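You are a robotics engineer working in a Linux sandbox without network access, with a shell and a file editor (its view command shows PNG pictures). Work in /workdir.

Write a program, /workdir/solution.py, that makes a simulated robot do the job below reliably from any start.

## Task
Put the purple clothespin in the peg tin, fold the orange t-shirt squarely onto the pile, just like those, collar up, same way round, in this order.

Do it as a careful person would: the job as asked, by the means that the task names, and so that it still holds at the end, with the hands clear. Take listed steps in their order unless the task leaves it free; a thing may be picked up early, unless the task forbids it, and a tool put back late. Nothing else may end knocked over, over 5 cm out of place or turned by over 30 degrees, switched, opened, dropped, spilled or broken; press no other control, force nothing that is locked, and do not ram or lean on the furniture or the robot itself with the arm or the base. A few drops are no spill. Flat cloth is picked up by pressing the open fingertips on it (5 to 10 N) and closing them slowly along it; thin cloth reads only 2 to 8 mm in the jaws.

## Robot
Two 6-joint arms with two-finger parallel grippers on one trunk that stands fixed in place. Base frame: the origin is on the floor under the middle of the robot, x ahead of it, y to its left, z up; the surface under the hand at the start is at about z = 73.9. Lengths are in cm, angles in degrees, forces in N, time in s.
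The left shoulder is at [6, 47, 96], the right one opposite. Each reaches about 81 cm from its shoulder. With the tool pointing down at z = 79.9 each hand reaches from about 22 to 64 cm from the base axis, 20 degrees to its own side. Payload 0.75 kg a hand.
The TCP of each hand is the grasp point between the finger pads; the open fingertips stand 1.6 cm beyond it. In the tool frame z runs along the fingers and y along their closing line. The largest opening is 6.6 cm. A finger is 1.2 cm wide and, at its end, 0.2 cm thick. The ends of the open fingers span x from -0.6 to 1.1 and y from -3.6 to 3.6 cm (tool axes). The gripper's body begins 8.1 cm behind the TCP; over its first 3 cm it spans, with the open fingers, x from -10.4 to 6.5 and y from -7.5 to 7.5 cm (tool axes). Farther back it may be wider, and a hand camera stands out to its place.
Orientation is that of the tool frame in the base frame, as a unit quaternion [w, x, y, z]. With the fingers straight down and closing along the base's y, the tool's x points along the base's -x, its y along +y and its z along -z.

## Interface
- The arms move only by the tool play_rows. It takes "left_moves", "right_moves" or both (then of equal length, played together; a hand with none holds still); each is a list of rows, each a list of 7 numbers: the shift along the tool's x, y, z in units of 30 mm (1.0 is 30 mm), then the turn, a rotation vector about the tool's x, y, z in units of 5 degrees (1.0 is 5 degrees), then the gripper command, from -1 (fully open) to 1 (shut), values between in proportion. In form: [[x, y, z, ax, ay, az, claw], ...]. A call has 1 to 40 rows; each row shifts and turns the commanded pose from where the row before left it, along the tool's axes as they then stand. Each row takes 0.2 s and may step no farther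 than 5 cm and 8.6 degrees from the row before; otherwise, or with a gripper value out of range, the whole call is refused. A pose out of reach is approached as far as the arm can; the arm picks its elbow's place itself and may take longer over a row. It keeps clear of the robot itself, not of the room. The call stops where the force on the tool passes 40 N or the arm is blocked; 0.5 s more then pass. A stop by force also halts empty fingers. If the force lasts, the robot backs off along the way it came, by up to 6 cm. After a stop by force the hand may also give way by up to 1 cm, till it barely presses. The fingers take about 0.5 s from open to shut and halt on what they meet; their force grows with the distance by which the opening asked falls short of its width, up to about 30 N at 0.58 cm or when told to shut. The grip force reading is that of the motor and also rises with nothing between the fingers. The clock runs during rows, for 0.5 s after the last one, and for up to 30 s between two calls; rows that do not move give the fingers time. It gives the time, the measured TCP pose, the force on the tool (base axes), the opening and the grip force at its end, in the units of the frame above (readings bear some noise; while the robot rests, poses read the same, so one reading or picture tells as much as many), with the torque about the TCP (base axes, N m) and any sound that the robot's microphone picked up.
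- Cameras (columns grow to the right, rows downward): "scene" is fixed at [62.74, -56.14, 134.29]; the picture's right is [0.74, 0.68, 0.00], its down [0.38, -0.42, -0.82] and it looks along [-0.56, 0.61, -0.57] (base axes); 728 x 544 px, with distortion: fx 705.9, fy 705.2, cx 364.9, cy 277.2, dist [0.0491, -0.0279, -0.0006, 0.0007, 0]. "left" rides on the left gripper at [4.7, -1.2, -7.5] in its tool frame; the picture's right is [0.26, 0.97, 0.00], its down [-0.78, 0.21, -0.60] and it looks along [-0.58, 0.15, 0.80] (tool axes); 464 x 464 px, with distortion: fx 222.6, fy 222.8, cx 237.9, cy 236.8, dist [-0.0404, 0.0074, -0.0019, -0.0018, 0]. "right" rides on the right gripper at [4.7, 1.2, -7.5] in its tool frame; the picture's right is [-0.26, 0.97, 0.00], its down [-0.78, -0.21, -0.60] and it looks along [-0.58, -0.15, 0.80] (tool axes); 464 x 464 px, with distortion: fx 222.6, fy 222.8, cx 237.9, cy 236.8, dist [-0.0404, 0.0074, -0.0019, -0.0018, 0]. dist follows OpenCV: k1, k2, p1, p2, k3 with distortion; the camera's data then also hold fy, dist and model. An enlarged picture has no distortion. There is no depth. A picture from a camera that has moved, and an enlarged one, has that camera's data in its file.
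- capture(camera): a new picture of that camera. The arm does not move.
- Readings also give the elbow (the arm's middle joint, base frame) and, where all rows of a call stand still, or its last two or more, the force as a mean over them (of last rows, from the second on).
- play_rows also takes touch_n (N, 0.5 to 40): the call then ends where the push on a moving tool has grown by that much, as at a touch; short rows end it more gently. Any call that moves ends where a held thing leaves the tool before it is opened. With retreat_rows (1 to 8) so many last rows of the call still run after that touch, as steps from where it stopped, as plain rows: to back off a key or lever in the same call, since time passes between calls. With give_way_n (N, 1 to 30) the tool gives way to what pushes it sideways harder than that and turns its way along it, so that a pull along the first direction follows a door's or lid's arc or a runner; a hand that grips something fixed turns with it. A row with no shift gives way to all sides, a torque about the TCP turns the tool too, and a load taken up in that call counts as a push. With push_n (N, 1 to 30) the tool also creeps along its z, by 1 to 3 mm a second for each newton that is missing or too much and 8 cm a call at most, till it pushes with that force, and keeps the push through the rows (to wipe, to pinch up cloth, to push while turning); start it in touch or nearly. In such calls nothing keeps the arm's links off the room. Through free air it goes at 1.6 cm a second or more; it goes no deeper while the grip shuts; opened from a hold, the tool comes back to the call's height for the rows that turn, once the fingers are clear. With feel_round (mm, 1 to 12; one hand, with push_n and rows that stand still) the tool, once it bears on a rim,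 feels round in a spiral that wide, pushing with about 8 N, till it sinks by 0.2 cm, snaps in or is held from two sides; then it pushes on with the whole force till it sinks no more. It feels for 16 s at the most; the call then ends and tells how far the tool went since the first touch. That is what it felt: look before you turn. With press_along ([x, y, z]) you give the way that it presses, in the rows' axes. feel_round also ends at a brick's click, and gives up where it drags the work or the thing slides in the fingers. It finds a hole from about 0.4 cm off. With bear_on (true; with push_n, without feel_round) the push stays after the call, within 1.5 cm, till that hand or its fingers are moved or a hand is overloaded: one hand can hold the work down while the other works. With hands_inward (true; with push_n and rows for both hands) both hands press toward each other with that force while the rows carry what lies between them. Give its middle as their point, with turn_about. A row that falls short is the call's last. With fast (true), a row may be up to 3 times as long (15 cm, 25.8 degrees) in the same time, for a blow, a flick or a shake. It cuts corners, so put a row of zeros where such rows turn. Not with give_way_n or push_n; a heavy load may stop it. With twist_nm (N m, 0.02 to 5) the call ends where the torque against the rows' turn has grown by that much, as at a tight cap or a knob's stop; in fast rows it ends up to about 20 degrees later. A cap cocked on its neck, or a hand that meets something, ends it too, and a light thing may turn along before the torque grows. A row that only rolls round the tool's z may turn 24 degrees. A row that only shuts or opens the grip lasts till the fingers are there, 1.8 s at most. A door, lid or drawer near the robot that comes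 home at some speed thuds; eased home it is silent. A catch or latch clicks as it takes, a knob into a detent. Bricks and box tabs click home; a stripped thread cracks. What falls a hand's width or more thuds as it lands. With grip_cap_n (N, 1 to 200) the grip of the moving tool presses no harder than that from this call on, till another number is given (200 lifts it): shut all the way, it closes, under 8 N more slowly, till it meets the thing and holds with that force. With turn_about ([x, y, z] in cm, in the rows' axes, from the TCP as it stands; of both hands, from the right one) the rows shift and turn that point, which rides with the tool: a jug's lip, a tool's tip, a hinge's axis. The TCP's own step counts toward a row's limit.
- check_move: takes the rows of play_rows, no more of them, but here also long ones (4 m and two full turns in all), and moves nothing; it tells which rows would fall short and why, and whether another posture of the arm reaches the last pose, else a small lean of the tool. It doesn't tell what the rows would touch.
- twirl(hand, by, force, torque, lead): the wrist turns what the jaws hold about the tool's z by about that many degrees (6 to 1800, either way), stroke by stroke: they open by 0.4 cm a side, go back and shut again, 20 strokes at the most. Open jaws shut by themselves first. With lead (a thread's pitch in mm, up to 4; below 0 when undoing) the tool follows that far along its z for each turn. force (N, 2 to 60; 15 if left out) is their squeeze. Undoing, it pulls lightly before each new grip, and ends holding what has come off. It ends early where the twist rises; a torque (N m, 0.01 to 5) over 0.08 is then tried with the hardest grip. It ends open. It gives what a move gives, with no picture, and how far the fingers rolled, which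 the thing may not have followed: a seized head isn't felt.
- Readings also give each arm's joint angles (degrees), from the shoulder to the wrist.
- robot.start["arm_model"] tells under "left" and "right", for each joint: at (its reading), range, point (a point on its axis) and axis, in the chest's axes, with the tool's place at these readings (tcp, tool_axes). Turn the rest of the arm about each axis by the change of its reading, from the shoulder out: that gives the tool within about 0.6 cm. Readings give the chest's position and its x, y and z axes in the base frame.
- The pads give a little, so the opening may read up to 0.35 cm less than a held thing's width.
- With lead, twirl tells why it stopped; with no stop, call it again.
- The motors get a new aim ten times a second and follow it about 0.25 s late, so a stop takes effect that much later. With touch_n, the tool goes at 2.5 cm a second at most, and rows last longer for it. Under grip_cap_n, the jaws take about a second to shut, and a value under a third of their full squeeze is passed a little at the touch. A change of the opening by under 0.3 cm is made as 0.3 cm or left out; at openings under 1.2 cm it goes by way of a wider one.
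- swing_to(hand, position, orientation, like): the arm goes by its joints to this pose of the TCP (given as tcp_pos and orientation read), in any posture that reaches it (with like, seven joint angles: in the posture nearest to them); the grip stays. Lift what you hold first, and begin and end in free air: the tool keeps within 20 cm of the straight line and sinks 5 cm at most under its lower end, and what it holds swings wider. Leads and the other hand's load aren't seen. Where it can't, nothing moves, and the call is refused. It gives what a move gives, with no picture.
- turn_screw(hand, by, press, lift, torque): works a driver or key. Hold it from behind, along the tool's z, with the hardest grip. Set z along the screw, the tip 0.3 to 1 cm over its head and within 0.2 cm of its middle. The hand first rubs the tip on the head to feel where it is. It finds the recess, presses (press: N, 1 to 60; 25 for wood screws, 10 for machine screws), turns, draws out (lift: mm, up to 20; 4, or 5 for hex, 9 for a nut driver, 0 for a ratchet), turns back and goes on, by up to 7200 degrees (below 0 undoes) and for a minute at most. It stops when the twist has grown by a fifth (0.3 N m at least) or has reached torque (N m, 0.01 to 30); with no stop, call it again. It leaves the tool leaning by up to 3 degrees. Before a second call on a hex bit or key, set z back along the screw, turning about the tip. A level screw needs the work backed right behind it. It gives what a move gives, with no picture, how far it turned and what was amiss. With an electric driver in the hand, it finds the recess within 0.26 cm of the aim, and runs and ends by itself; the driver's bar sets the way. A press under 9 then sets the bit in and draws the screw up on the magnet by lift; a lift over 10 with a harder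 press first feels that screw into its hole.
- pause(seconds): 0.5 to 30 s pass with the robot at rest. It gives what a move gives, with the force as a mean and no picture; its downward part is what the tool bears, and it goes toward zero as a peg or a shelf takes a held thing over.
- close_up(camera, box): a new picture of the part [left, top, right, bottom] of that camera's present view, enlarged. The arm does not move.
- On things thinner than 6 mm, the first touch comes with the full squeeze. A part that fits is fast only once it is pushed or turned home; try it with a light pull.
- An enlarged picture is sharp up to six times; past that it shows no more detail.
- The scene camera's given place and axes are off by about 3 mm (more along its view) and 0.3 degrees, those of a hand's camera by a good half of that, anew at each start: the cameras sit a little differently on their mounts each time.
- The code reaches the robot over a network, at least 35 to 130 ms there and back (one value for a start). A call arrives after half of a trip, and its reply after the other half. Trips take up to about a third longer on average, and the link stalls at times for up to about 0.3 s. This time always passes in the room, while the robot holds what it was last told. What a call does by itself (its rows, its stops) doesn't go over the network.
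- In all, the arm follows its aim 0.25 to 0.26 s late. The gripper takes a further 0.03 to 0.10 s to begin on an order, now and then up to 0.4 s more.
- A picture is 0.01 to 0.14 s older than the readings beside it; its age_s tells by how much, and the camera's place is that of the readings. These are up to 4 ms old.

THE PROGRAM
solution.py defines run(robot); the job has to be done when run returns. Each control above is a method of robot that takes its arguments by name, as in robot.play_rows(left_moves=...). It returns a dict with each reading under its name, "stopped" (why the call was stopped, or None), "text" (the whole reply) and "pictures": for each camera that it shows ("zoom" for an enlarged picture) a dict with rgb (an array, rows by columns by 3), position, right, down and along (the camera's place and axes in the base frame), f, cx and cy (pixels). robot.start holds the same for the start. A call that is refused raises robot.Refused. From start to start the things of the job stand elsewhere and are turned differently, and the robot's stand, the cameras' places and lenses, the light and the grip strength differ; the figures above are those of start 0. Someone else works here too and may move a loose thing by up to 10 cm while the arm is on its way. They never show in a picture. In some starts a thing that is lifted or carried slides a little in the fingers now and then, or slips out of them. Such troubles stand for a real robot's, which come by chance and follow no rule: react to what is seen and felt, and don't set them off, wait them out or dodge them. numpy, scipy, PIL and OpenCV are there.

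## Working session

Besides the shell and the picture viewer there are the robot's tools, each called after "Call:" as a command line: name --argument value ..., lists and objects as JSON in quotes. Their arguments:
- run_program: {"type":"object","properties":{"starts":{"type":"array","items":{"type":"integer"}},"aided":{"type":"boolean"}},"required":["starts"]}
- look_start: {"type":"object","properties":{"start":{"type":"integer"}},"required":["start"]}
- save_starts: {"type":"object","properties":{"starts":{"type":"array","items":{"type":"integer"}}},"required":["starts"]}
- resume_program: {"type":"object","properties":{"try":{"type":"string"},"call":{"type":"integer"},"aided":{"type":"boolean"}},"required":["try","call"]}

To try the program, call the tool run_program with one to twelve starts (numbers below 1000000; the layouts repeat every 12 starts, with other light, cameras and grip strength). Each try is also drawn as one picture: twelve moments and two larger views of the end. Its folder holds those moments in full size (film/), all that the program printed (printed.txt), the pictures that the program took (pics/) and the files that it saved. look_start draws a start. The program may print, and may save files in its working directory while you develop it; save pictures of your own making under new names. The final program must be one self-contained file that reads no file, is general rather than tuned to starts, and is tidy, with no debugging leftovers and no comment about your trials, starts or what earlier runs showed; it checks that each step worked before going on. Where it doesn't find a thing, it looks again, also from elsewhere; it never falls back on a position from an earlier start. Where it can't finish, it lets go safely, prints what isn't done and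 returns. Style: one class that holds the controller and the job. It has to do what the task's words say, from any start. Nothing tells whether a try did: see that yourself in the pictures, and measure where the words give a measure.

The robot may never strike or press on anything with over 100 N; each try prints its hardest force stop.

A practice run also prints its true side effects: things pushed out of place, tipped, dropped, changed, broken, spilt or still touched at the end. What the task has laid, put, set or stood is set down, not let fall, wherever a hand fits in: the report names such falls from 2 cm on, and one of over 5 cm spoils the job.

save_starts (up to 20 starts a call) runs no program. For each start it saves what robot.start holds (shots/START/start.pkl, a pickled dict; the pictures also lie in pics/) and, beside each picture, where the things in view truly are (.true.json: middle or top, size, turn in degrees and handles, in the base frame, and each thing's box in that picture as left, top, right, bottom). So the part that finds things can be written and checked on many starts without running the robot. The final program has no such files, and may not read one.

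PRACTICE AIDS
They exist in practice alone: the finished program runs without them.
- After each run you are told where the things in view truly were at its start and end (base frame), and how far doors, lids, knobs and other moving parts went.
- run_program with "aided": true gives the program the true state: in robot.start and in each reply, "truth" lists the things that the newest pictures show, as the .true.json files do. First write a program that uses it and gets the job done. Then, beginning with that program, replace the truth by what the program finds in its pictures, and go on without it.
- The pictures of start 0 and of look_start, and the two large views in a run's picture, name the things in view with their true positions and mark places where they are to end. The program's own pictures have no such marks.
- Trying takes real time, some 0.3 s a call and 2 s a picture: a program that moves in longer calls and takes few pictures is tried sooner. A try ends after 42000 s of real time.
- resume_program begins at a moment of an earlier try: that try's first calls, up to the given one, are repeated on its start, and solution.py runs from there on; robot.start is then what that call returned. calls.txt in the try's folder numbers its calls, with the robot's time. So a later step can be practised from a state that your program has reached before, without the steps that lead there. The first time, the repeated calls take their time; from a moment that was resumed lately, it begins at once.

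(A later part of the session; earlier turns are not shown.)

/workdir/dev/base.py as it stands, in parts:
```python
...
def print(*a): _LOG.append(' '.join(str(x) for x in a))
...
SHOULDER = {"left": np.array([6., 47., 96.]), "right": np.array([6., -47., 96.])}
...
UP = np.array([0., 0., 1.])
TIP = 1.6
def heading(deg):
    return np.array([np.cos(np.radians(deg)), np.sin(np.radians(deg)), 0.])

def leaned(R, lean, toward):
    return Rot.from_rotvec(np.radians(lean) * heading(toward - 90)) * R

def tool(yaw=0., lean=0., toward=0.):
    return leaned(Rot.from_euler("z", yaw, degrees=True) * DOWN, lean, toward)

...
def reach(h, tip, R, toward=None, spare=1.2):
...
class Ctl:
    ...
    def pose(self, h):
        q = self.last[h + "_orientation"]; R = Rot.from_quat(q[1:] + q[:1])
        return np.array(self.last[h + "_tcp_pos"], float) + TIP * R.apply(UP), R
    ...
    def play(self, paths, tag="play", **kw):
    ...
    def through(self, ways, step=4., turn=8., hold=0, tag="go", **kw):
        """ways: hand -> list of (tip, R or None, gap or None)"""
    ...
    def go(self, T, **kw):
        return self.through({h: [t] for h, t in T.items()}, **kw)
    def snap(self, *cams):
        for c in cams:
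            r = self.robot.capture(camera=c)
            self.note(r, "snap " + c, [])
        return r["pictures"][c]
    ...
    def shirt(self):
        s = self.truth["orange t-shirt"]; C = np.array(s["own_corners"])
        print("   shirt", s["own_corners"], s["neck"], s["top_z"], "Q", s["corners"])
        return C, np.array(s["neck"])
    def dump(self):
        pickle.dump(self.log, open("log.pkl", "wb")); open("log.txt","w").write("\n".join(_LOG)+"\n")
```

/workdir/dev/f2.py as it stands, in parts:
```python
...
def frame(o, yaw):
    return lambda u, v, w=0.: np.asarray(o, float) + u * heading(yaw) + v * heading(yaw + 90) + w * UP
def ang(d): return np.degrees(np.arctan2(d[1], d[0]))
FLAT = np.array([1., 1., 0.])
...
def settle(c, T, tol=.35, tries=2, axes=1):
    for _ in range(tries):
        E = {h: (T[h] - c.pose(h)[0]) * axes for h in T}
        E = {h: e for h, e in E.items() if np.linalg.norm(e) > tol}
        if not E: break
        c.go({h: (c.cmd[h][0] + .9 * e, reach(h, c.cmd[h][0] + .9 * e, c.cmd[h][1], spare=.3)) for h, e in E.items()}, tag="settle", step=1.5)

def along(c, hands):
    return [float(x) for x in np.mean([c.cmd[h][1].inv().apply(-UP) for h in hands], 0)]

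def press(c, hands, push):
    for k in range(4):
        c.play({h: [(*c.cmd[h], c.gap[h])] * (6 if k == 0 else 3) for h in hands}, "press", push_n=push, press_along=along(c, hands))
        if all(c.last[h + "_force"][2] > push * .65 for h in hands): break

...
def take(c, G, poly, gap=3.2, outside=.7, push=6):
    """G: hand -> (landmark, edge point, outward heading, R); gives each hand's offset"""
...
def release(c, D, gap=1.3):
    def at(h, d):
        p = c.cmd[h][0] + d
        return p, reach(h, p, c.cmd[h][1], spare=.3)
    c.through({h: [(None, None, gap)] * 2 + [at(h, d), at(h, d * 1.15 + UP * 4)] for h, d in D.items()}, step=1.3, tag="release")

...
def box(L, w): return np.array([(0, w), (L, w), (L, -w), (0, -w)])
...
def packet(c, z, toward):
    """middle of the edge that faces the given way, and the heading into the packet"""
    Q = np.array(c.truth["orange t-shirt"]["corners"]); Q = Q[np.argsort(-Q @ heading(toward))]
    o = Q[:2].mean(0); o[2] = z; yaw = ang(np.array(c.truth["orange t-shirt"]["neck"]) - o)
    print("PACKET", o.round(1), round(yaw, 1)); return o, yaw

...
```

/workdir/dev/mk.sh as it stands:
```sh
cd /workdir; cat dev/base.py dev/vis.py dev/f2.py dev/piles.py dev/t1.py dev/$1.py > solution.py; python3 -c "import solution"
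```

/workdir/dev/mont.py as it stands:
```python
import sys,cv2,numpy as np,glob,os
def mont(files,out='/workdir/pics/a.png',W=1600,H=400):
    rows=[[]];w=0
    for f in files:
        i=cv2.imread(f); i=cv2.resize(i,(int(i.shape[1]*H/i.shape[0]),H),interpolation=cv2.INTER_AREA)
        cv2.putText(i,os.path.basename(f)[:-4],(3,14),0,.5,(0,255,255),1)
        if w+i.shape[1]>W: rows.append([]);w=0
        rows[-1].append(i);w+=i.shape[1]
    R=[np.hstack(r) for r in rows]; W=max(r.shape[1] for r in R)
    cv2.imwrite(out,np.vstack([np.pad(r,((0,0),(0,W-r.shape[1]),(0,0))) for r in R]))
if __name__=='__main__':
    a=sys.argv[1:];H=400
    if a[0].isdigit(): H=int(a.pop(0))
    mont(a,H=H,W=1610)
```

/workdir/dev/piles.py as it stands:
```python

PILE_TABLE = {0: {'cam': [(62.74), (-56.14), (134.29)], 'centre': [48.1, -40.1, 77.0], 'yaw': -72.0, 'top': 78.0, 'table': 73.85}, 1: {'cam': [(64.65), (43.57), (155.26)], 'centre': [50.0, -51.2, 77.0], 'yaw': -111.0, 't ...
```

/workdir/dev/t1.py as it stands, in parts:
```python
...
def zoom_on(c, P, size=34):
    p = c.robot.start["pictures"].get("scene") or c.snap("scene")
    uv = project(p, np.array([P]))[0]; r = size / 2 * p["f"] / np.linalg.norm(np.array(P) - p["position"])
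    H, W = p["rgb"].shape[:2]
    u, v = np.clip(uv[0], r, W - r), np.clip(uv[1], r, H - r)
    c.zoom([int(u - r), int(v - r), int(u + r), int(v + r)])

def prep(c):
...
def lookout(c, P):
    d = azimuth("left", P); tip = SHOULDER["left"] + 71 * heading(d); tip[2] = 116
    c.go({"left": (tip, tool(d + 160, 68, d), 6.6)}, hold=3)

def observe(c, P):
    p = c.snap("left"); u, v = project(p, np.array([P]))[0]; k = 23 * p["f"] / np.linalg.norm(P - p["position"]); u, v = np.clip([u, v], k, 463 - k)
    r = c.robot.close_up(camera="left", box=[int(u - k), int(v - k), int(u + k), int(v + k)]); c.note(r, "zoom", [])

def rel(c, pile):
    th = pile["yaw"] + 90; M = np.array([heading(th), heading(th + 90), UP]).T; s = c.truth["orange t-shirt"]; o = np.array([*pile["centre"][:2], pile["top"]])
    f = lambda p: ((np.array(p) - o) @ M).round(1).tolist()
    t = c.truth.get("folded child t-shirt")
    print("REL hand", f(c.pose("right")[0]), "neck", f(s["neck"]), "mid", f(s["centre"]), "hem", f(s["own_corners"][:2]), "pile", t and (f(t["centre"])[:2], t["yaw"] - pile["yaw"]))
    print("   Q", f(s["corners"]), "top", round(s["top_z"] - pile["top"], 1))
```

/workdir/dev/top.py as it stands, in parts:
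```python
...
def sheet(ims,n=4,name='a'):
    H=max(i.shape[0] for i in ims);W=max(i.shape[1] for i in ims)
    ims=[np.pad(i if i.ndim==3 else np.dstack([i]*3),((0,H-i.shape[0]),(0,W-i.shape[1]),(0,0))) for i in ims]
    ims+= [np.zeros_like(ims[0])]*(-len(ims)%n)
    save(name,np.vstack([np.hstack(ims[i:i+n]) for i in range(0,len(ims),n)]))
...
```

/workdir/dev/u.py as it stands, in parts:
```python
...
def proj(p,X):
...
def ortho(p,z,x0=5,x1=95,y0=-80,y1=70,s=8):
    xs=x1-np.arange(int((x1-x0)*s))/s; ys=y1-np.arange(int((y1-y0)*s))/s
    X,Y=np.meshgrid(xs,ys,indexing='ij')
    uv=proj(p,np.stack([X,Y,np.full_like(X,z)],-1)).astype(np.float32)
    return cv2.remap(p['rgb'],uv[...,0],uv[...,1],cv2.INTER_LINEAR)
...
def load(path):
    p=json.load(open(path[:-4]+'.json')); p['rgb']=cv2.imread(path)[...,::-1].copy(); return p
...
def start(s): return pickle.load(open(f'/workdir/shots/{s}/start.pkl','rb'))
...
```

Call:
resume_program --try "020_start7" --call 121 --aided true

```text
start 7: the program ran to its end; ended at 164 s after 23 calls; force stops 0; side effects: none; picture: runs/021_start7/film.png
truly, at the start (base frame, cm): purple clothespin middle [34.4, 32.3, 73.5], turned 114.0 degrees; peg tin top [26.0, -37.4, 73.5], turned 167.0 degrees; orange t-shirt middle [43.0, 0.4, 73.3], its own corners (two of the hem, then the upper outer ends) [[19.7, -16.0, 73.2], [20.1, 17.3, 73.3], [54.8, 25.5, 73.3], [54.2, -25.0, 73.3]], the middle of its top edge [63.3, 0.2, 73.2], 100% lying open; peg tin middle [26.0, -37.4, 75.1], turned -103.0 degrees; folded child t-shirt middle [48.7, -42.5, 76.2], turned -93.0 degrees; folded child t-shirt middle [48.5, -42.4, 74.0], turned -95.0 degrees; clothespin jaw middle [35.1, 32.8, 73.5], turned to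 -0.0 degrees (shut 0.0, open 14.0)
truly, at the end (base frame, cm): purple clothespin middle [34.4, 32.3, 73.5], turned 114.0 degrees; peg tin top [26.0, -37.4, 73.5], turned 167.0 degrees; orange t-shirt middle [48.8, -41.0, 78.5], its own corners (two of the hem, then the upper outer ends) [[38.8, -45.7, 78.7], [38.3, -34.8, 78.6], [49.1, -41.0, 77.7], [47.1, -38.2, 78.5]], the middle of its top edge [38.6, -42.8, 78.6], 26% lying open; folded child t-shirt middle [48.6, -43.4, 76.2], turned -91.0 degrees; peg tin middle [26.0, -37.4, 75.1], turned -103.0 degrees; folded child t-shirt middle [48.5, -42.7, 74.0], turned -95.0 degrees; rag carton middle [63.3, -71.3, 79.0], turned -85.0 degrees
truly, parts that move: clothespin jaw turns from 0 (shut) to 14 (open) degrees: -0 at the start, -0 to -0 on the way, -0 at the end
```

```bash
cd /workdir; grep -E "REL|  Q" runs/021_start7/log.txt | cut -c1-190; python3 dev/mont.py 320 $(ls runs/021_start7/pics/*zoom*.png | tail -6) $(ls runs/021_start7/pics/*right*.png | tail -4)
```

```text
REL hand [1.5, 14.9, 5.9] neck [-8.2, 16.4, 0.8] mid [1.4, 18.2, 0.5] hem [[-7.0, 12.8, 1.5], [-8.7, 19.6, -2.6]] pile ([0.0, 0.0], 0.0)
   Q [[-7.9, 12.7, 2.5], [8.3, 9.4, 2.6], [9.9, 27.1, -3.0], [-11.0, 24.0, -2.8]] top 9.2
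REL hand [0.5, 6.9, 10.5] neck [-8.9, 10.1, 5.6] mid [0.4, 9.2, 3.6] hem [[-8.5, 6.5, 5.8], [-9.9, 10.3, -0.9]] pile ([0.0, 0.0], 0.0)
   Q [[-6.9, 3.0, 9.8], [5.7, 0.9, 7.2], [8.5, 16.7, -2.1], [-11.5, 13.3, -3.9]] top 13.0
REL hand [0.2, 1.3, 7.4] neck [-9.4, 4.6, 2.6] mid [0.3, 6.2, 2.2] hem [[-8.5, 1.0, 2.3], [-10.1, 10.6, -1.3]] pile ([0.0, 0.0], 0.0)
   Q [[-7.2, -2.6, 6.7], [6.3, -2.9, 2.1], [8.9, 15.3, -1.1], [-11.3, 13.8, -3.8]] top 9.8
REL hand [0.2, -5.2, 1.7] neck [-9.7, -0.3, 1.8] mid [-0.1, 1.5, 1.4] hem [[-9.6, -3.5, 1.8], [-10.7, 6.9, 1.5]] pile ([-0.1, -0.9], 2.0)
   Q [[-7.5, -8.3, 3.0], [7.5, -6.4, 0.8], [7.3, 11.3, 3.3], [-11.8, 10.6, -2.6]] top 5.0
REL hand [-16.0, -14.0, 19.7] neck [-10.1, -0.8, 1.4] mid [0.0, 1.5, 1.3] hem [[-9.7, -3.7, 1.5], [-10.8, 7.1, 1.4]] pile ([-0.1, -0.9], 2.0)
   Q [[-7.7, -9.0, 1.7], [7.6, -6.9, 1.1], [7.9, 11.6, 2.2], [-11.8, 10.5, -3.0]] top 4.1
```

View /workdir/pics/a.png

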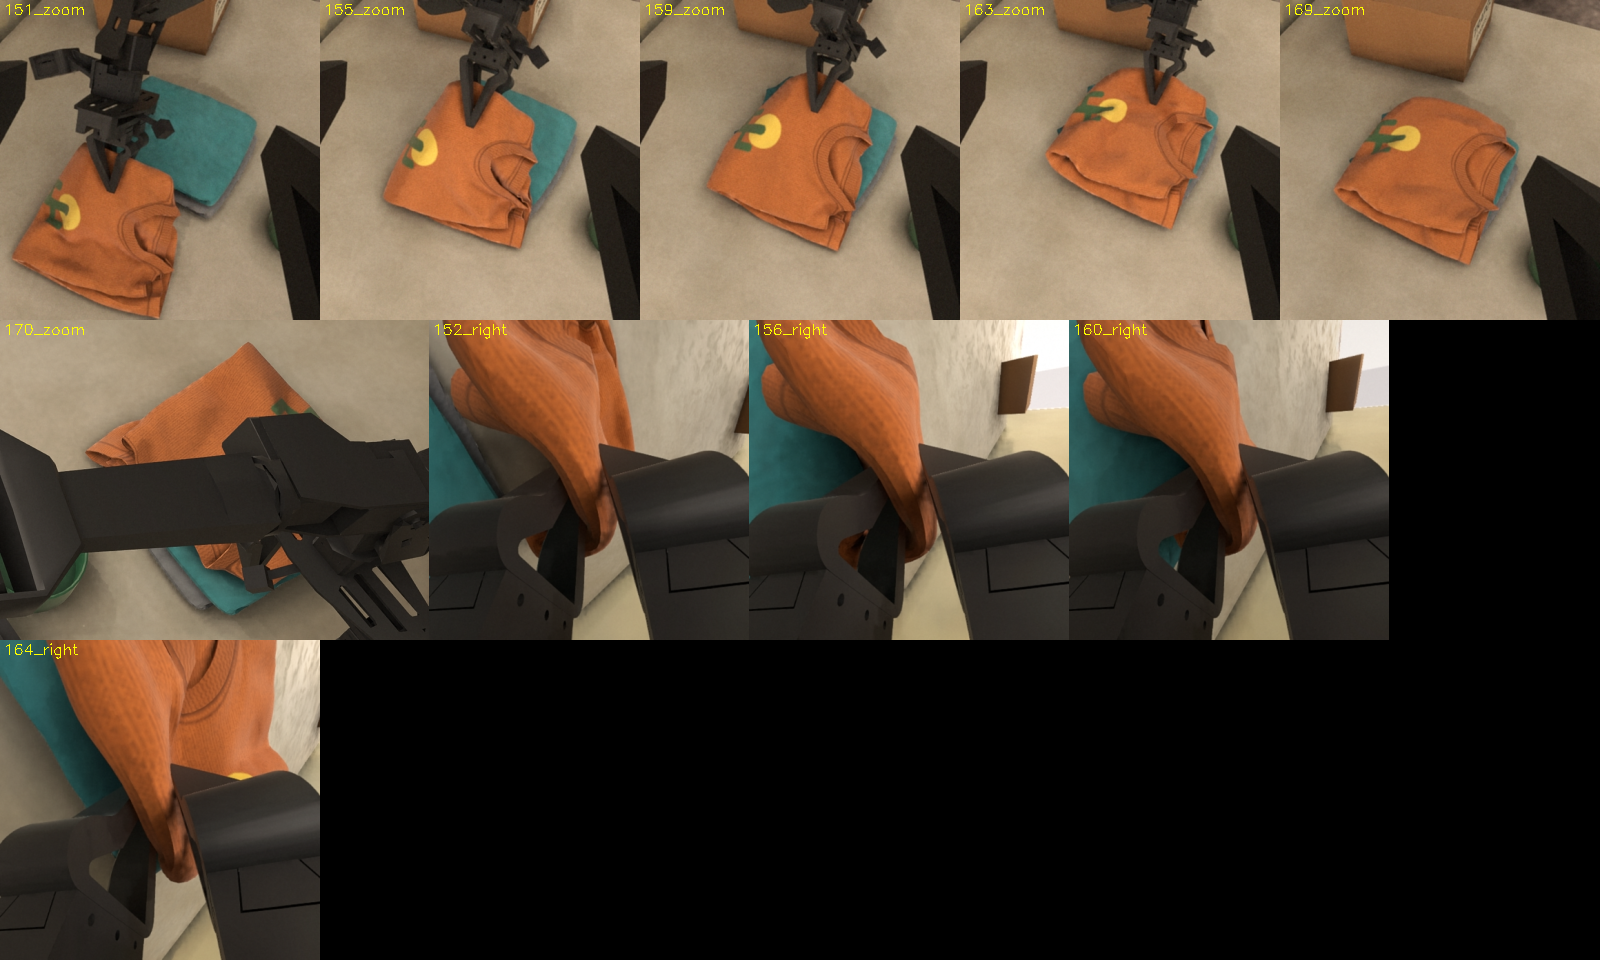

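```bash
cd /workdir; cat dev/u.py; python3 -c "
import sys; sys.path.insert(0,'dev')
from u import *
s=start(7); print(s['arm_model']['right']); print(s['right_tcp_pos'], s['right_joint angles']); print([k for k in s])"
```

```text
import cv2,numpy as np,json,pickle
def K(p): return np.array([[p['f'],0,p['cx']],[0,p.get('fy',p['f']),p['cy']],[0,0,1.]])
def Rm(p): return np.array([p['right'],p['down'],p['along']],float)
def dist(p): return np.array(p.get('dist',[0]*5),float)
def proj(p,X):
    X=np.asarray(X,float); sh=X.shape[:-1]
    c=(X.reshape(-1,3)-np.array(p['position']))@Rm(p).T
    z=np.maximum(c[:,2],1e-3); x=c[:,0]/z;y=c[:,1]/z
    k1,k2,p1,p2,k3=dist(p); r=np.minimum(x*x+y*y,3)
    s=1+k1*r+k2*r*r+k3*r**3
    u=x*s+2*p1*x*y+p2*(r+2*x*x); v=y*s+p1*(r+2*y*y)+2*p2*x*y
    o=np.stack([p['f']*u+p['cx'],p.get('fy',p['f'])*v+p['cy']],-1)
    o[(c[:,2]<1e-3)|(r>=3)]=-1e4
    return o.reshape(*sh,2)
def rays(p,uv):
    n=cv2.undistortPoints(np.asarray(uv,float).reshape(-1,1,2),K(p),dist(p)).reshape(-1,2)
    return np.c_[n,np.ones(len(n))]@Rm(p)
def back(p,uv,z):
    d=rays(p,uv);o=np.array(p['position'])
    return o+d*((z-o[2])/d[:,2])[:,None]
def ortho(p,z,x0=5,x1=95,y0=-80,y1=70,s=8):
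    xs=x1-np.arange(int((x1-x0)*s))/s; ys=y1-np.arange(int((y1-y0)*s))/s
    X,Y=np.meshgrid(xs,ys,indexing='ij')
    uv=proj(p,np.stack([X,Y,np.full_like(X,z)],-1)).astype(np.float32)
    return cv2.remap(p['rgb'],uv[...,0],uv[...,1],cv2.INTER_LINEAR)
def grid(im,x1=95,y1=70,s=8,step=10):
    im=im.copy()
    for x in range(-20,130,step):
        r=int(round((x1-x)*s)); 
        if 0<=r<im.shape[0]:
            im[r,::4]=(255,255,0); cv2.putText(im,str(x),(2,r-2),0,.4,(255,255,0))
    for y in range(-100,100,step):
        c=int(round((y1-y)*s))
        if 0<=c<im.shape[1]:
            im[::4,c]=(255,255,0); cv2.putText(im,str(y),(c+2,10),0,.4,(255,255,0))
    return im
def load(path):
    p=json.load(open(path[:-4]+'.json')); p['rgb']=cv2.imread(path)[...,::-1].copy(); return p
def save(n,im): cv2.imwrite('/workdir/pics/'+n+'.png',np.ascontiguousarray(im[...,::-1]) if im.ndim==3 else im)
def start(s): return pickle.load(open(f'/workdir/shots/{s}/start.pkl','rb'))
def truth(s,c='scene'): return json.load(open(f'/workdir/shots/{s}/pics/000_{c}.true.json'))['things']
{'at': [37.31, 13.11, 0.0, 92.3, 0.1, 75.82, 36.94], 'range': [[-175.0, 175.0], [-104.0, 70.0], [0.0, 0.0], [2.0, 178.0], [-175.0, 175.0], [-105.0, 126.0], [-175.0, 175.0]], 'point': [[6.0, -47.0, -4.81], [6.0, -47.0, 0.0], [6.0, -47.0, 0.0], [16.03, -39.36, 27.87], [31.36, -27.67, 22.55], [39.03, -21.83, 19.9], [38.84, -21.95, 9.42]], 'axis': [[0.0, 0.0, 1.0], [-0.6061, 0.7954, 0.0], [0.0, 0.0, 0.0], [-0.6061, 0.7954, 0.0], [0.7668, 0.5843, -0.2657], [-0.6057, 0.7957, 0.0017], [-0.018, -0.0116, -0.9998]], 'slides': [False, False, False, False, False, False, False], 'tcp': [38.68, -22.06, -0.07], 'tool_axes': [[-0.9998, -0.0051, 0.0173], [-0.0053, 0.9999, -0.0115], [-0.0172, -0.0116, -0.9998]]}
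[38.67, -22.05, 95.93] [37.3, 13.1, 0.0, 92.3, 0.1, 75.8, 36.9]
['stopped', 'text', 'time_s', 'left_tcp_pos', 'left_orientation', 'left_force', 'left_torque', 'left_finger_gap', 'left_grasp_force', 'left_joint angles', 'left_elbow', 'right_tcp_pos', 'right_orientation', 'right_force', 'right_torque', 'right_finger_gap', 'right_grasp_force', 'right_joint angles', 'right_elbow', 'chest position', 'chest axes', 'pictures', 'arm_model']
```

```bash
cd /workdir; cat >> dev/base.py <<'EOF'

def joints(h, tip, R):
    w = np.asarray(tip) - (20 + TIP) * R.apply(UP) - SHOULDER[h]
    r, d = np.hypot(w[0], w[1]), np.linalg.norm(w); q1 = np.degrees(np.arctan2(w[1], w[0])); e = np.arctan2(w[2], r)
    up = e + np.arccos(np.clip((30.6**2 + d*d - 900) / (61.2 * d), -1, 1)); fo = e - np.arccos(np.clip((900 + d*d - 30.6**2) / (60 * d), -1, 1))
    f = heading(q1) * np.cos(fo) + UP * np.sin(fo); a = heading(q1 + 90)
    M = Rot.from_matrix(np.array([np.cross(a, f), a, f]).T).inv() * R
    return np.array([q1, 78.76 - np.degrees(up), 11.24 + np.degrees(up - fo), *M.as_euler("ZYZ", degrees=True)])
EOF
cat > /tmp/k.py <<'EOF'
import sys; sys.path.insert(0,'/workdir/dev')
from base import *; from builtins import print
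from piles import *
print(joints("right",[38.68,-22.06,94.3],tool()).round())
for cam in (-90,90):
  for lean in (40,60):
    print("cam",cam,"lean",lean)
    for t in np.linspace(0,1,7):
        p=np.array([33,-6,90])*(1-t)+np.array([53,-36,90])*t; d=90-180*t
        R=leaned(tool(d+cam),lean,d); print('  ',round(d),joints("right",p,R).round())
for k,P in PILE_TABLE.items():
    th=P['yaw']+90; p=np.array(P['centre'])+6*heading(th+90)+UP*1.5
    print(k,[joints("right",p,leaned(tool(th),l,th-90)).round() for l in (40,65)])
EOF
python3 /tmp/k.py
```

```text
[37. 12. 93.  0. 74. 37.]
cam -90 lean 40
   90 [ 45.  15. 109.  50.  36.   8.]
   60 [ 46.   7. 120.  36.  16.  44.]
   30 [ 48.   6. 123. -43.  17. 145.]
   0 [ 48.  10. 118. -54.  37. 178.]
   -30 [  45.   17.  106.  -48.   56. -167.]
   -60 [  37.   28.   88.  -41.   75. -157.]
   -90 [  28.   41.   64.  -35.   95. -149.]
cam -90 lean 60
   90 [ 40.  17. 120.  96.  42. -39.]
   60 [ 43.   9. 134. 145.  26. -66.]
   30 [  51.    8.  136. -139.   28. -117.]
   0 [  55.   13.  127.  -95.   45. -137.]
   -30 [  52.   23.  111.  -72.   64. -143.]
   -60 [  43.   35.   89.  -58.   84. -145.]
   -90 [  32.   51.   57.  -50.  106. -147.]
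cam 90 lean 40
   90 [  45.   15.  109.   50.   36. -172.]
   60 [  46.    7.  120.   36.   16. -136.]
   30 [ 48.   6. 123. -43.  17. -35.]
   0 [ 48.  10. 118. -54.  37.  -2.]
   -30 [ 45.  17. 106. -48.  56.  13.]
   -60 [ 37.  28.  88. -41.  75.  23.]
   -90 [ 28.  41.  64. -35.  95.  31.]
cam 90 lean 60
   90 [ 40.  17. 120.  96.  42. 141.]
   60 [ 43.   9. 134. 145.  26. 114.]
   30 [  51.    8.  136. -139.   28.   63.]
   0 [ 55.  13. 127. -95.  45.  43.]
   -30 [ 52.  23. 111. -72.  64.  37.]
   -60 [ 43.  35.  89. -58.  84.  35.]
   -90 [ 32.  51.  57. -50. 106.  33.]
0 [array([ 36.,  37.,  97., -42.,  66.,  42.]), array([ 42.,  50.,  89., -56.,  85.,  54.])]
1 [array([ 16.,  51.,  69., -31.,  87.,  46.]), array([ 20.,  68.,  49., -46., 110.,  45.])]
2 [array([ 12.,  79.,  11., -31., 116.,  36.]), array([ 15.,  85.,  11., -51., 128.,  31.])]
5 [array([ 38.,  80.,  11., -35., 111.,  28.]), array([ 42.,  86.,  11., -55., 120.,  26.])]
6 [array([ 33.,  41.,  92., -45.,  63.,  36.]), array([ 39.,  53.,  86., -62.,  81.,  50.])]
7 [array([ 29.,  47.,  80., -34.,  79.,  46.]), array([ 34.,  62.,  65., -47., 101.,  50.])]
8 [array([ 30.,  71.,  28., -32., 105.,  37.]), array([ 34.,  87.,  11., -53., 123.,  29.])]
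9 [array([ 24.,  58.,  55., -32.,  92.,  40.]), array([ 28.,  79.,  27., -52., 115.,  33.])]
10 [array([ 26.,  53.,  65., -39.,  78.,  30.]), array([ 32.,  66.,  54., -57.,  95.,  36.])]
11 [array([ 14.,  44.,  84., -43.,  68.,  33.]), array([ 20.,  55.,  77., -60.,  85.,  45.])]
```

```bash
cd /workdir; cat > dev/x11.py <<'EOF'

def run(robot):
    c = Ctl(robot); h = "right"
    try:
        pile, _, _ = prep(c); z = pile["table"]
        th = pile["yaw"] + 90; G = frame([*pile["centre"][:2], pile["top"]], th)
        ori = lambda y, l=40: leaned(tool(y), l, y + 90)
        s = 1
        legs = [[(G(-16, 44, 8), ori(th, 60)), (G(-15, 44, 14), ori(th, 70)), (G(-3, 28, 14), ori(th, 70)), (G(.5, 12, 14), ori(th, 70))],
                [(G(.5, -1, 14), ori(th, 70))], [(G(.5, -2, 9), ori(th, 70))], [(G(.5, -4, 5), ori(th, 65))], [(G(.5, -5.5, 2.5), ori(th, 60)), (G(.5, -6.5, 1), ori(th, 55))]]
        for i, leg in enumerate(legs):
            c.through({h: leg}, step=2.5, tag="tow")
            if i == 0: lookout(c, G(0, 3))
            observe(c, G(1, 4, 3)); c.snap(h); rel(c, pile)
        R = c.cmd[h][1]; y = R.apply([0, 1, 0]); y = y * np.sign(y[2]); p = c.cmd[h][0]
        c.through({h: [(p + y * 1., R, 3.), (p + y * 1. - 6 * s * heading(th + 90), R, 3.), (p + UP * 8 - 7 * s * heading(th + 90), R, 3.)]}, step=1.2)
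        c.go({h: (G(-16, 0, 20), tool(th, 20, th + 180), 6.6)}); c.snap(h)
        observe(c, G(0, 0)); rel(c, pile)
    finally: c.dump()
EOF
sh dev/mk.sh x11; python3 dev/fake.py 7
cat > dev/s3.sh <<'EOF'
cd /workdir; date; grep -E "REL|  Q|RES|!!" runs/$1/log.txt | cut -c1-190; python3 dev/mont.py ${2:-260} $(ls runs/$1/pics/*zoom*.png | tail -${3:-6}) $(ls runs/$1/pics/*right*.png | tail -${4:-6})
EOF
```

```text
(no output)
```

Call:
resume_program --try "020_start7" --call 121 --aided true

```text
start 7: the program ran to its end; ended at 166 s after 27 calls; force stops 0; side effects: none; picture: runs/022_start7/film.png
truly, at the start (base frame, cm): purple clothespin middle [34.4, 32.3, 73.5], turned 114.0 degrees; peg tin top [26.0, -37.4, 73.5], turned 167.0 degrees; orange t-shirt middle [43.0, 0.4, 73.3], its own corners (two of the hem, then the upper outer ends) [[19.7, -16.0, 73.2], [20.1, 17.3, 73.3], [54.8, 25.5, 73.3], [54.2, -25.0, 73.3]], the middle of its top edge [63.3, 0.2, 73.2], 100% lying open; peg tin middle [26.0, -37.4, 75.1], turned -103.0 degrees; folded child t-shirt middle [48.7, -42.5, 76.2], turned -93.0 degrees; folded child t-shirt middle [48.5, -42.4, 74.0], turned -95.0 degrees; clothespin jaw middle [35.1, 32.8, 73.5], turned to -0.0 degrees (shut 0.0, open 14.0)
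truly, at the end (base frame, cm): purple clothespin middle [34.4, 32.3, 73.5], turned 114.0 degrees; peg tin top [26.0, -37.4, 73.5], turned 167.0 degrees; orange t-shirt middle [48.3, -42.1, 78.6], its own corners (two of the hem, then the upper outer ends) [[38.7, -46.0, 78.9], [38.4, -28.9, 74.2], [46.9, -40.2, 77.7], [47.1, -40.6, 78.7]], the middle of its top edge [39.1, -43.1, 79.4], 28% lying open; peg tin middle [26.0, -37.4, 75.1], turned -103.0 degrees; folded child t-shirt middle [48.7, -42.5, 76.2], turned -93.0 degrees; folded child t-shirt middle [48.5, -42.4, 74.0], turned -95.0 degrees
truly, parts that move: clothespin jaw turns from 0 (shut) to 14 (open) degrees: -0 at the start, -0 to -0 on the way, -0 at the end
```

```bash
sh /workdir/dev/s3.sh 022_start7
```

```text
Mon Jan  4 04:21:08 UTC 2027
REL hand [0.1, 11.8, 14.4] neck [-9.2, 15.6, 9.4] mid [-0.6, 13.5, 6.4] hem [[-9.5, 12.5, 9.9], [-11.7, 16.7, -1.6]] pile ([0.0, 0.0], 0.0)
   Q [[-7.4, 8.0, 12.6], [4.7, 6.2, 9.7], [6.0, 20.2, 0.3], [-11.9, 16.8, -2.7]] top 15.7
REL hand [0.0, -1.0, 14.1] neck [-9.4, 3.0, 9.5] mid [-0.4, 3.4, 6.9] hem [[-9.3, -0.4, 9.6], [-11.2, 12.8, -2.4]] pile ([0.0, 0.0], 0.0)
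   Q [[4.7, -6.5, 9.1], [8.1, 10.9, 3.4], [-11.2, 12.8, -2.4], [-7.3, -4.8, 12.4]] top 15.4
REL hand [0.1, -1.6, 9.4] neck [-9.2, 2.3, 4.6] mid [-0.2, 2.7, 3.6] hem [[-9.4, -0.9, 4.9], [-11.0, 13.0, -3.1]] pile ([0.0, 0.0], 0.0)
   Q [[5.1, -6.8, 4.6], [8.8, 10.5, 1.7], [-11.0, 13.0, -3.1], [-7.3, -5.4, 7.7]] top 10.7
REL hand [0.0, -3.5, 5.4] neck [-8.9, 1.0, 1.7] mid [-0.2, 1.9, 2.0] hem [[-9.5, -2.7, 1.4], [-11.0, 13.0, -3.1]] pile ([0.0, 0.0], 0.0)
   Q [[6.1, -7.9, 1.5], [8.9, 10.4, 0.7], [-11.0, 13.0, -3.1], [-7.3, -7.2, 4.1]] top 7.0
REL hand [0.2, -5.8, 1.6] neck [-8.9, 0.1, 2.6] mid [-0.3, 1.2, 1.3] hem [[-9.5, -3.5, 2.2], [-11.0, 13.1, -3.1]] pile ([0.0, 0.0], 0.0)
   Q [[6.5, -8.1, 0.2], [8.4, 10.0, 2.2], [-11.0, 13.1, -3.1], [-7.9, -8.7, 2.5]] top 4.4
REL hand [-16.2, -0.1, 19.9] neck [-9.6, -1.1, 2.2] mid [-0.4, 0.4, 1.4] hem [[-9.8, -4.0, 1.7], [-11.0, 13.0, -3.0]] pile ([0.0, 0.0], 0.0)
   Q [[7.0, -9.2, 0.3], [8.8, 9.2, 1.5], [-11.0, 13.0, -3.0], [-8.0, -10.1, 1.3]] top 4.3
```

View /workdir/pics/a.png

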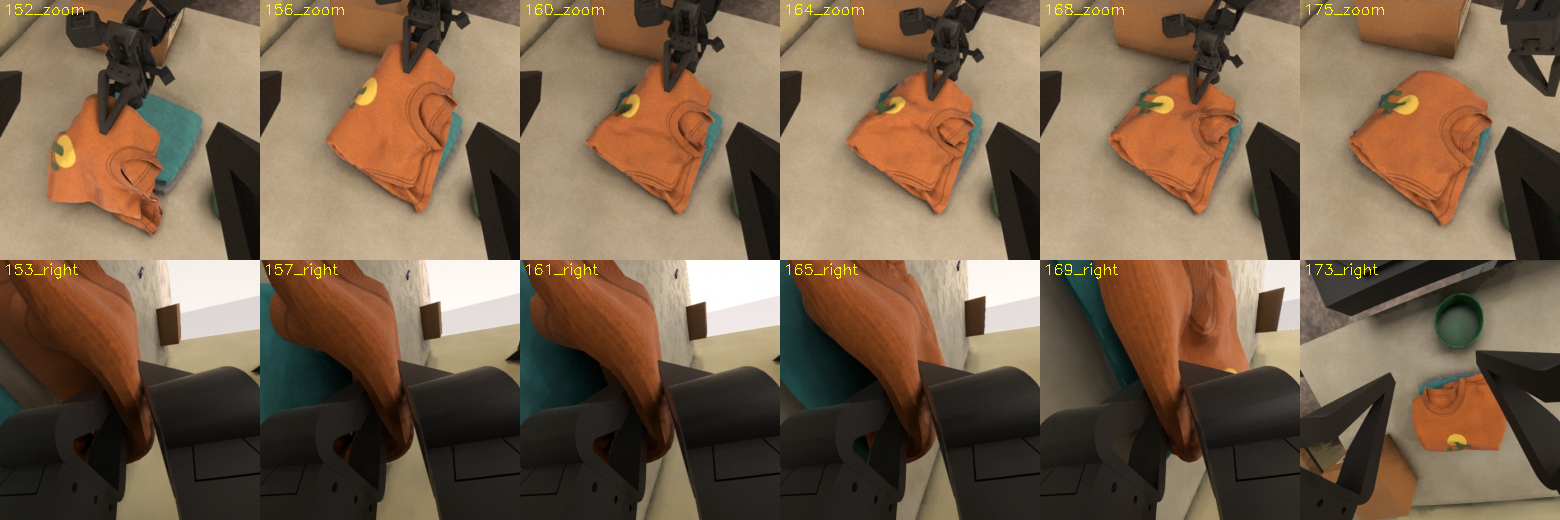

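```bash
cd /workdir; cat >> dev/t1.py <<'EOF'

def scoop(c, h, E, inward, lean=40., gap=6., depth=3., skew=0.):
    n = heading(inward + skew); R = leaned(tool(inward + skew - 90), lean, inward + skew)
    y = R.apply([0, 1, 0]); y = y * np.sign(y[2])
    low = lambda d, w, g: (E + n * d + UP * w + y * g / 2, R, g)
    c.through({h: [low(-2, 7, gap), low(-2, 1.5, gap)]}, hold=1)
    settle(c, {h: low(-2, 1.5, gap)[0]}, axes=FLAT)
    press(c, [h], 3); c.snap(h)
    c.go({h: (c.cmd[h][0] + n * (depth + 2.5),)}, step=.8, tag="scoop", push_n=3, press_along=along(c, [h]))
    p = c.cmd[h][0]
    c.play({h: [(p - y * (gap - g) / 2 * .85, R, g) for g in list(np.linspace(gap, 1.5, 4)[1:]) + [0, 0]]}, "close"); c.snap(h)
    print("RES", c.last[h + "_finger_gap"], c.last[h + "_grasp_force"])

def uturn(c, o, yaw, x1, yaw1, ell=11.5, rad=3.):
    h = "left"; F = frame(o, yaw); z = o[2]
    ori = lambda y, tilt=0, lean=0: leaned(leaned(tool(y + 90), lean, y + 90), tilt, y)
    c.go({"right": ([35, -35, 100], tool()), h: ([42, 12, 90], tool(yaw + 90))})
    off = take(c, {h: (F(0, 0), F(0, 0), yaw + 180, reach(h, F(1, 0), ori(yaw, 8, 10), toward=yaw + 90, spare=.6))}, np.array([F(*q) for q in box(22, 9.5)]), gap=4.6, outside=1.4)
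    p = c.pose(h)[0]; A = p + ell * heading(yaw); a0 = yaw - 180; A[2] = z + off[h][2] + 3
    way = []
    d = max(0, x1 - A[0])
    for a in np.linspace(a0, a0 + 20, 4)[1:]: A = A + d / 3 * heading(a); way.append((A + ell * heading(a), a))
    S = np.linspace(a0 + 20, yaw1 + 180, 17)
    for a in S[1:]: A = A + rad * np.radians(S[1] - S[0]) * heading(a); way.append((A + ell * heading(a), a))
    way.append((A + (ell + 3) * heading(a), a))
    way = [(p, reach(h, p, ori(a + 180))) for p, a in way]
    for W in (way[:10], way[10:]):
        c.through({h: W}, step=3, tag="turn"); zoom_on(c, A, 40); c.snap(h); c.shirt()
    release(c, {h: 2 * heading(yaw1 + 180)}, 2.)
    c.go({h: ([35, 40, 104], tool())})
    zoom_on(c, A, 36); c.snap("scene"); c.shirt()

def hermite(A, a, B, b, n=12):
    t = np.linspace(0, 1, n + 1)[1:, None]; L = np.linalg.norm(B - A); m0, m1 = L * heading(a), L * heading(b)
    P = (2*t**3 - 3*t**2 + 1) * A + (t**3 - 2*t**2 + t) * m0 + (3*t**2 - 2*t**3) * B + (t**3 - t**2) * m1
    D = (6*t**2 - 6*t) * (A - B) + (3*t**2 - 4*t + 1) * m0 + (3*t**2 - 2*t) * m1
    return [(p, ang(d)) for p, d in zip(P, D)]

def stack(c, pile, yaw, U, V, ell=12., lean=45.):
    h = "right"; th = pile["yaw"] + 90; G = frame([*pile["centre"][:2], pile["top"]], th)
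    ori = lambda y, l=40: leaned(tool(y), l, y + 90)
    p = c.pose(h)[0]; A = p + ell * heading(yaw + 90); B = G(U, 17 + ell, -1.5); A[2] = B[2]
    legs = [[(q + ell * heading(a), ori(a + 90)) for q, a in hermite(A, yaw - 90, B, th - 90)] + [(G(U, 15.5, 3), ori(th, lean)), (G(U, 13.5, 7), ori(th, lean))],
            [(G(U, 6, 7.5), ori(th, lean))], [(G(U, 0, 6), ori(th, lean))], [(G(U, V + 2, 3), ori(th, lean)), (G(U, V, 1), ori(th, 40))]]
    for i, leg in enumerate(legs):
        c.through({h: [(p, reach(h, p, R, spare=.6)) for p, R in leg]}, step=2.5, tag="tow")
        if i == 0: lookout(c, G(0, 3))
        observe(c, G(1, 6)); c.snap(h); rel(c, pile)
    R = c.cmd[h][1]; y = R.apply([0, 1, 0]); y = y * np.sign(y[2]); p = c.cmd[h][0]
    c.through({h: [(p + y * 1., R, 3.), (p + y * 1. - 5 * heading(th + 90), R, 3.), (p + UP * 8 - 6 * heading(th + 90), R, 3.)]}, step=1.2)
    c.go({h: (G(-12, 0, 16), tool(th, 20, th + 180), 6.6)}); c.snap(h)
    observe(c, G(0, 0)); rel(c, pile)
EOF
cat > dev/x12.py <<'EOF'

def run(robot):
    c = Ctl(robot)
    try:
        pile, _, _ = prep(c); z = pile["table"]
        o, yaw = packet(c, z, 0); yaw %= 360
        uturn(c, o, yaw, 48, 0)
        o, yaw = packet(c, z, 180); F = frame(o, yaw)
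        scoop(c, "right", F(11, -9.5), yaw + 90)
        stack(c, pile, yaw, .5, -7.5)
    finally: c.dump()
EOF
sh dev/mk.sh x12; python3 dev/fake.py 7
```

```text
(no output)
```

Call:
resume_program --try "016_start7" --call 106 --aided true

```text
start 7: the program ran to its end; ended at 192 s after 52 calls; force stops 0; side effects: none; picture: runs/023_start7/film.png
truly, at the start (base frame, cm): purple clothespin middle [34.4, 32.3, 73.5], turned 114.0 degrees; peg tin top [26.0, -37.4, 73.5], turned 167.0 degrees; orange t-shirt middle [43.0, 0.4, 73.3], its own corners (two of the hem, then the upper outer ends) [[19.7, -16.0, 73.2], [20.1, 17.3, 73.3], [54.8, 25.5, 73.3], [54.2, -25.0, 73.3]], the middle of its top edge [63.3, 0.2, 73.2], 100% lying open; peg tin middle [26.0, -37.4, 75.1], turned -103.0 degrees; folded child t-shirt middle [48.7, -42.5, 76.2], turned -93.0 degrees; folded child t-shirt middle [48.5, -42.4, 74.0], turned -95.0 degrees; clothespin jaw middle [35.1, 32.8, 73.5], turned to -0.0 degrees (shut 0.0, open 14.0)
truly, at the end (base frame, cm): purple clothespin middle [34.4, 32.3, 73.5], turned 114.0 degrees; peg tin top [26.0, -37.4, 73.5], turned 167.0 degrees; orange t-shirt middle [47.7, -44.2, 78.5], its own corners (two of the hem, then the upper outer ends) [[58.7, -38.2, 78.2], [56.7, -44.9, 77.3], [48.0, -44.0, 77.7], [49.5, -48.5, 79.9]], the middle of its top edge [58.0, -43.8, 78.8], 27% lying open; folded child t-shirt middle [48.7, -42.5, 76.2], turned -93.0 degrees; folded child t-shirt middle [48.5, -42.4, 74.0], turned -95.0 degrees; peg tin middle [26.0, -37.4, 75.1], turned -103.0 degrees; rag carton middle [63.5, -71.5, 79.0], turned -84.0 degrees
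truly, parts that move: clothespin jaw turns from 0 (shut) to 14 (open) degrees: -0 at the start, -0 to -0 on the way, -0 at the end
```

```bash
sh /workdir/dev/s3.sh 023_start7 260 8 4; grep -E "shirt|PACKET" /workdir/runs/023_start7/log.txt
```

```text
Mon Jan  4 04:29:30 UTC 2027
RES [('left', 0.45, 30.7)]
RES 0.97 30.7
REL hand [1.1, 13.4, 6.7] neck [9.6, 16.1, 1.4] mid [-0.5, 15.8, 1.7] hem [[10.4, 18.7, -2.9], [6.8, 11.8, -0.1]] pile ([0.0, 0.0], 0.0)
   Q [[-6.1, 6.9, 6.0], [10.5, 12.8, 3.6], [10.3, 24.3, -3.4], [-10.1, 22.5, -1.6]] top 10.1
REL hand [1.2, 6.0, 7.3] neck [9.6, 9.3, 2.3] mid [-0.5, 8.7, 2.3] hem [[10.5, 11.9, -2.4], [7.8, 5.4, 0.9]] pile ([0.0, 0.0], 0.0)
   Q [[-6.1, -0.4, 6.6], [7.4, 1.7, 5.4], [10.2, 17.3, -3.6], [-10.1, 15.3, -1.7]] top 10.6
REL hand [0.9, -0.0, 6.6] neck [8.9, 4.3, 1.9] mid [-0.9, 4.2, 2.9] hem [[10.1, 9.5, 0.5], [8.0, -0.1, 0.7]] pile ([0.0, 0.0], 0.0)
   Q [[-6.8, -6.0, 5.5], [7.0, -4.1, 4.4], [9.6, 13.0, -4.0], [-10.6, 11.9, 0.4]] top 9.9
REL hand [1.2, -6.7, 1.8] neck [9.2, -0.6, 1.8] mid [-0.8, -1.5, 1.4] hem [[9.8, 4.8, 1.1], [8.1, -2.0, 0.1]] pile ([0.0, 0.0], 0.0)
   Q [[-7.2, -12.0, 1.7], [8.4, -8.9, 0.7], [9.0, 10.5, 1.1], [-10.9, 5.9, 2.1]] top 5.4
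REL hand [-11.1, -0.0, 15.8] neck [9.4, -0.8, 1.6] mid [-0.9, -1.8, 1.3] hem [[9.8, 4.8, 1.0], [8.1, -2.0, 0.1]] pile ([0.0, 0.0], 0.0)
   Q [[-7.8, -12.2, 0.1], [8.7, -9.6, 0.9], [9.0, 10.6, 1.0], [-11.0, 5.9, 2.0]] top 3.8
   shirt [[22.9, 1.1, 74.0], [24.9, 10.4, 74.6], [34.9, 4.2, 73.5], [33.9, 8.2, 74.4]] [24.2, 5.5, 73.7] 77.0 Q [[42.5, -6.0, 75.1], [45.0, 12.6, 74.3], [24.3, 15.2, 74.4], [22.0, -4.5, 74.0]]
PACKET [43.8  3.3 73. ] 173.6
   shirt [[46.8, 3.9, 74.0], [39.3, 9.7, 74.6], [49.1, 16.0, 73.5], [45.2, 17.0, 74.5]] [43.4, 7.2, 73.7] 78.2 Q [[51.5, 0.8, 74.1], [61.4, 19.1, 75.0], [46.0, 26.7, 76.2], [34.6, 11.5, 74.4]]
   shirt [[52.3, 8.5, 74.0], [45.5, 1.9, 74.7], [40.7, 12.5, 73.5], [39.2, 8.7, 74.5]] [48.7, 5.6, 73.7] 78.0 Q [[43.3, -2.4, 74.4], [56.1, 12.7, 74.0], [39.5, 25.1, 74.9], [29.4, 11.3, 76.0]]
   shirt [[52.3, 8.4, 74.0], [45.6, 1.9, 74.6], [40.7, 12.5, 73.5], [39.2, 8.7, 74.5]] [48.6, 5.6, 73.7] 76.9 Q [[43.2, -2.5, 74.4], [56.1, 12.7, 74.0], [39.6, 25.2, 74.9], [27.9, 11.4, 75.0]]
PACKET [33.8 18.3 73. ] -40.5
```

View /workdir/pics/a.png

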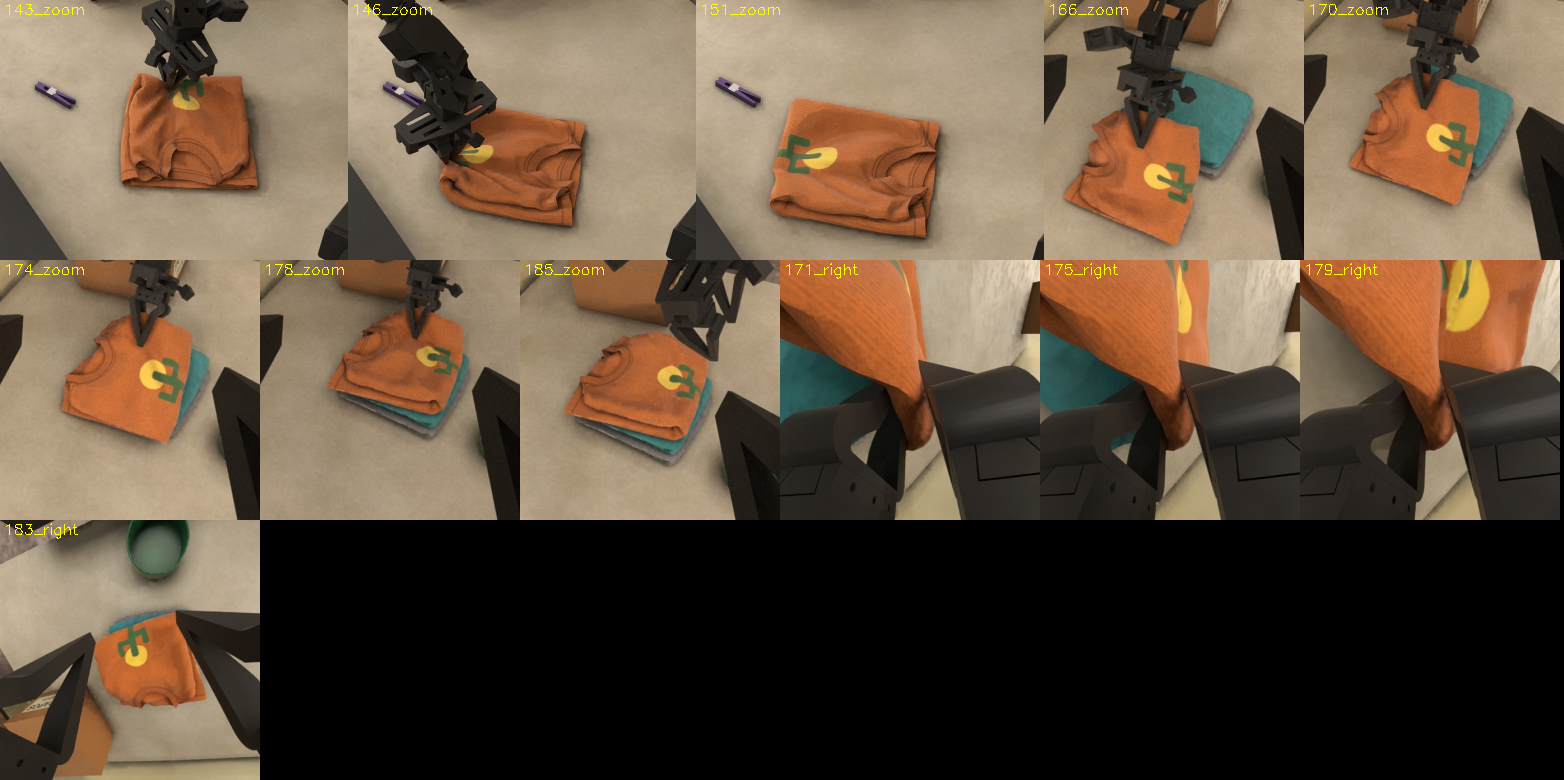

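```bash
cd /workdir; cat > /tmp/p.py <<'EOF'
import sys,glob; sys.path.insert(0,'/workdir/dev')
from u import *; from top import sheet; from piles import *
out=[]
for f in sorted(glob.glob('runs/*/pics/*.png')+glob.glob('shots/*/pics/*.png')):
    try: k=int(f.split('/')[1].split('start')[-1])%12; p=load(f)
    except Exception as e: continue
    if k not in PILE_TABLE: continue
    P=PILE_TABLE[k]; x,y,_=P['centre']
    uv=proj(p,np.array([x,y,P['top']]))
    if not(0<uv[0]<p['rgb'].shape[1] and 0<uv[1]<p['rgb'].shape[0]): continue
    im=ortho(p,P['top'],x-18,x+18,y-18,y+18,7); a=im.astype(float)
    n=((a[...,1]>1.3*a[...,0])&(a[...,1]>40)).sum()/49
    if n>420: out.append((np.linalg.norm(np.array(p['position'])-P['centre'])/p['f'],k,f,im))
out.sort(key=lambda x:x[0]); seen=set(); S=[]
for o in out:
    if o[1] not in seen: seen.add(o[1]); S.append(o[3]); print(o[:3])
sheet(S[:6],6)
EOF
python3 /tmp/p.py
```

```text
(np.float64(0.24184092351729577), 7, 'runs/023_start7/pics/131_left.png')
(np.float64(0.292907017001583), 6, 'runs/009_start6/pics/073_left.png')
```

View /workdir/pics/a.png

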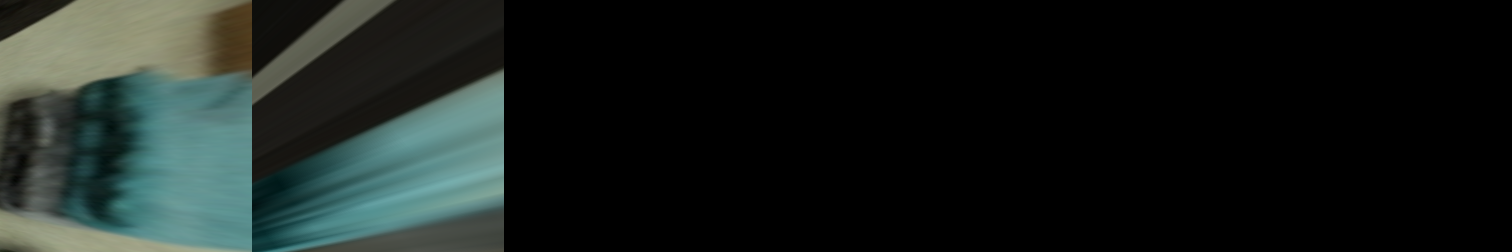

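```bash
cd /workdir; sed -i 's/n>420/n>270/' /tmp/p.py; python3 /tmp/p.py
```

```text
(np.float64(0.06465546565065983), 1, 'runs/009_start1/pics/092_zoom.png')
(np.float64(0.06819792801961609), 7, 'runs/018_start7/pics/171_zoom.png')
(np.float64(0.08973756441203097), 11, 'runs/015_start11/pics/160_zoom.png')
(np.float64(0.09005975569375063), 10, 'runs/015_start10/pics/289_zoom.png')
(np.float64(0.09168912212362494), 6, 'runs/015_start6/pics/256_zoom.png')
(np.float64(0.21734275428431438), 9, 'runs/006_start9/pics/006_right.png')
(np.float64(0.3042067207115169), 2, 'runs/008_start2/pics/075_left.png')
```

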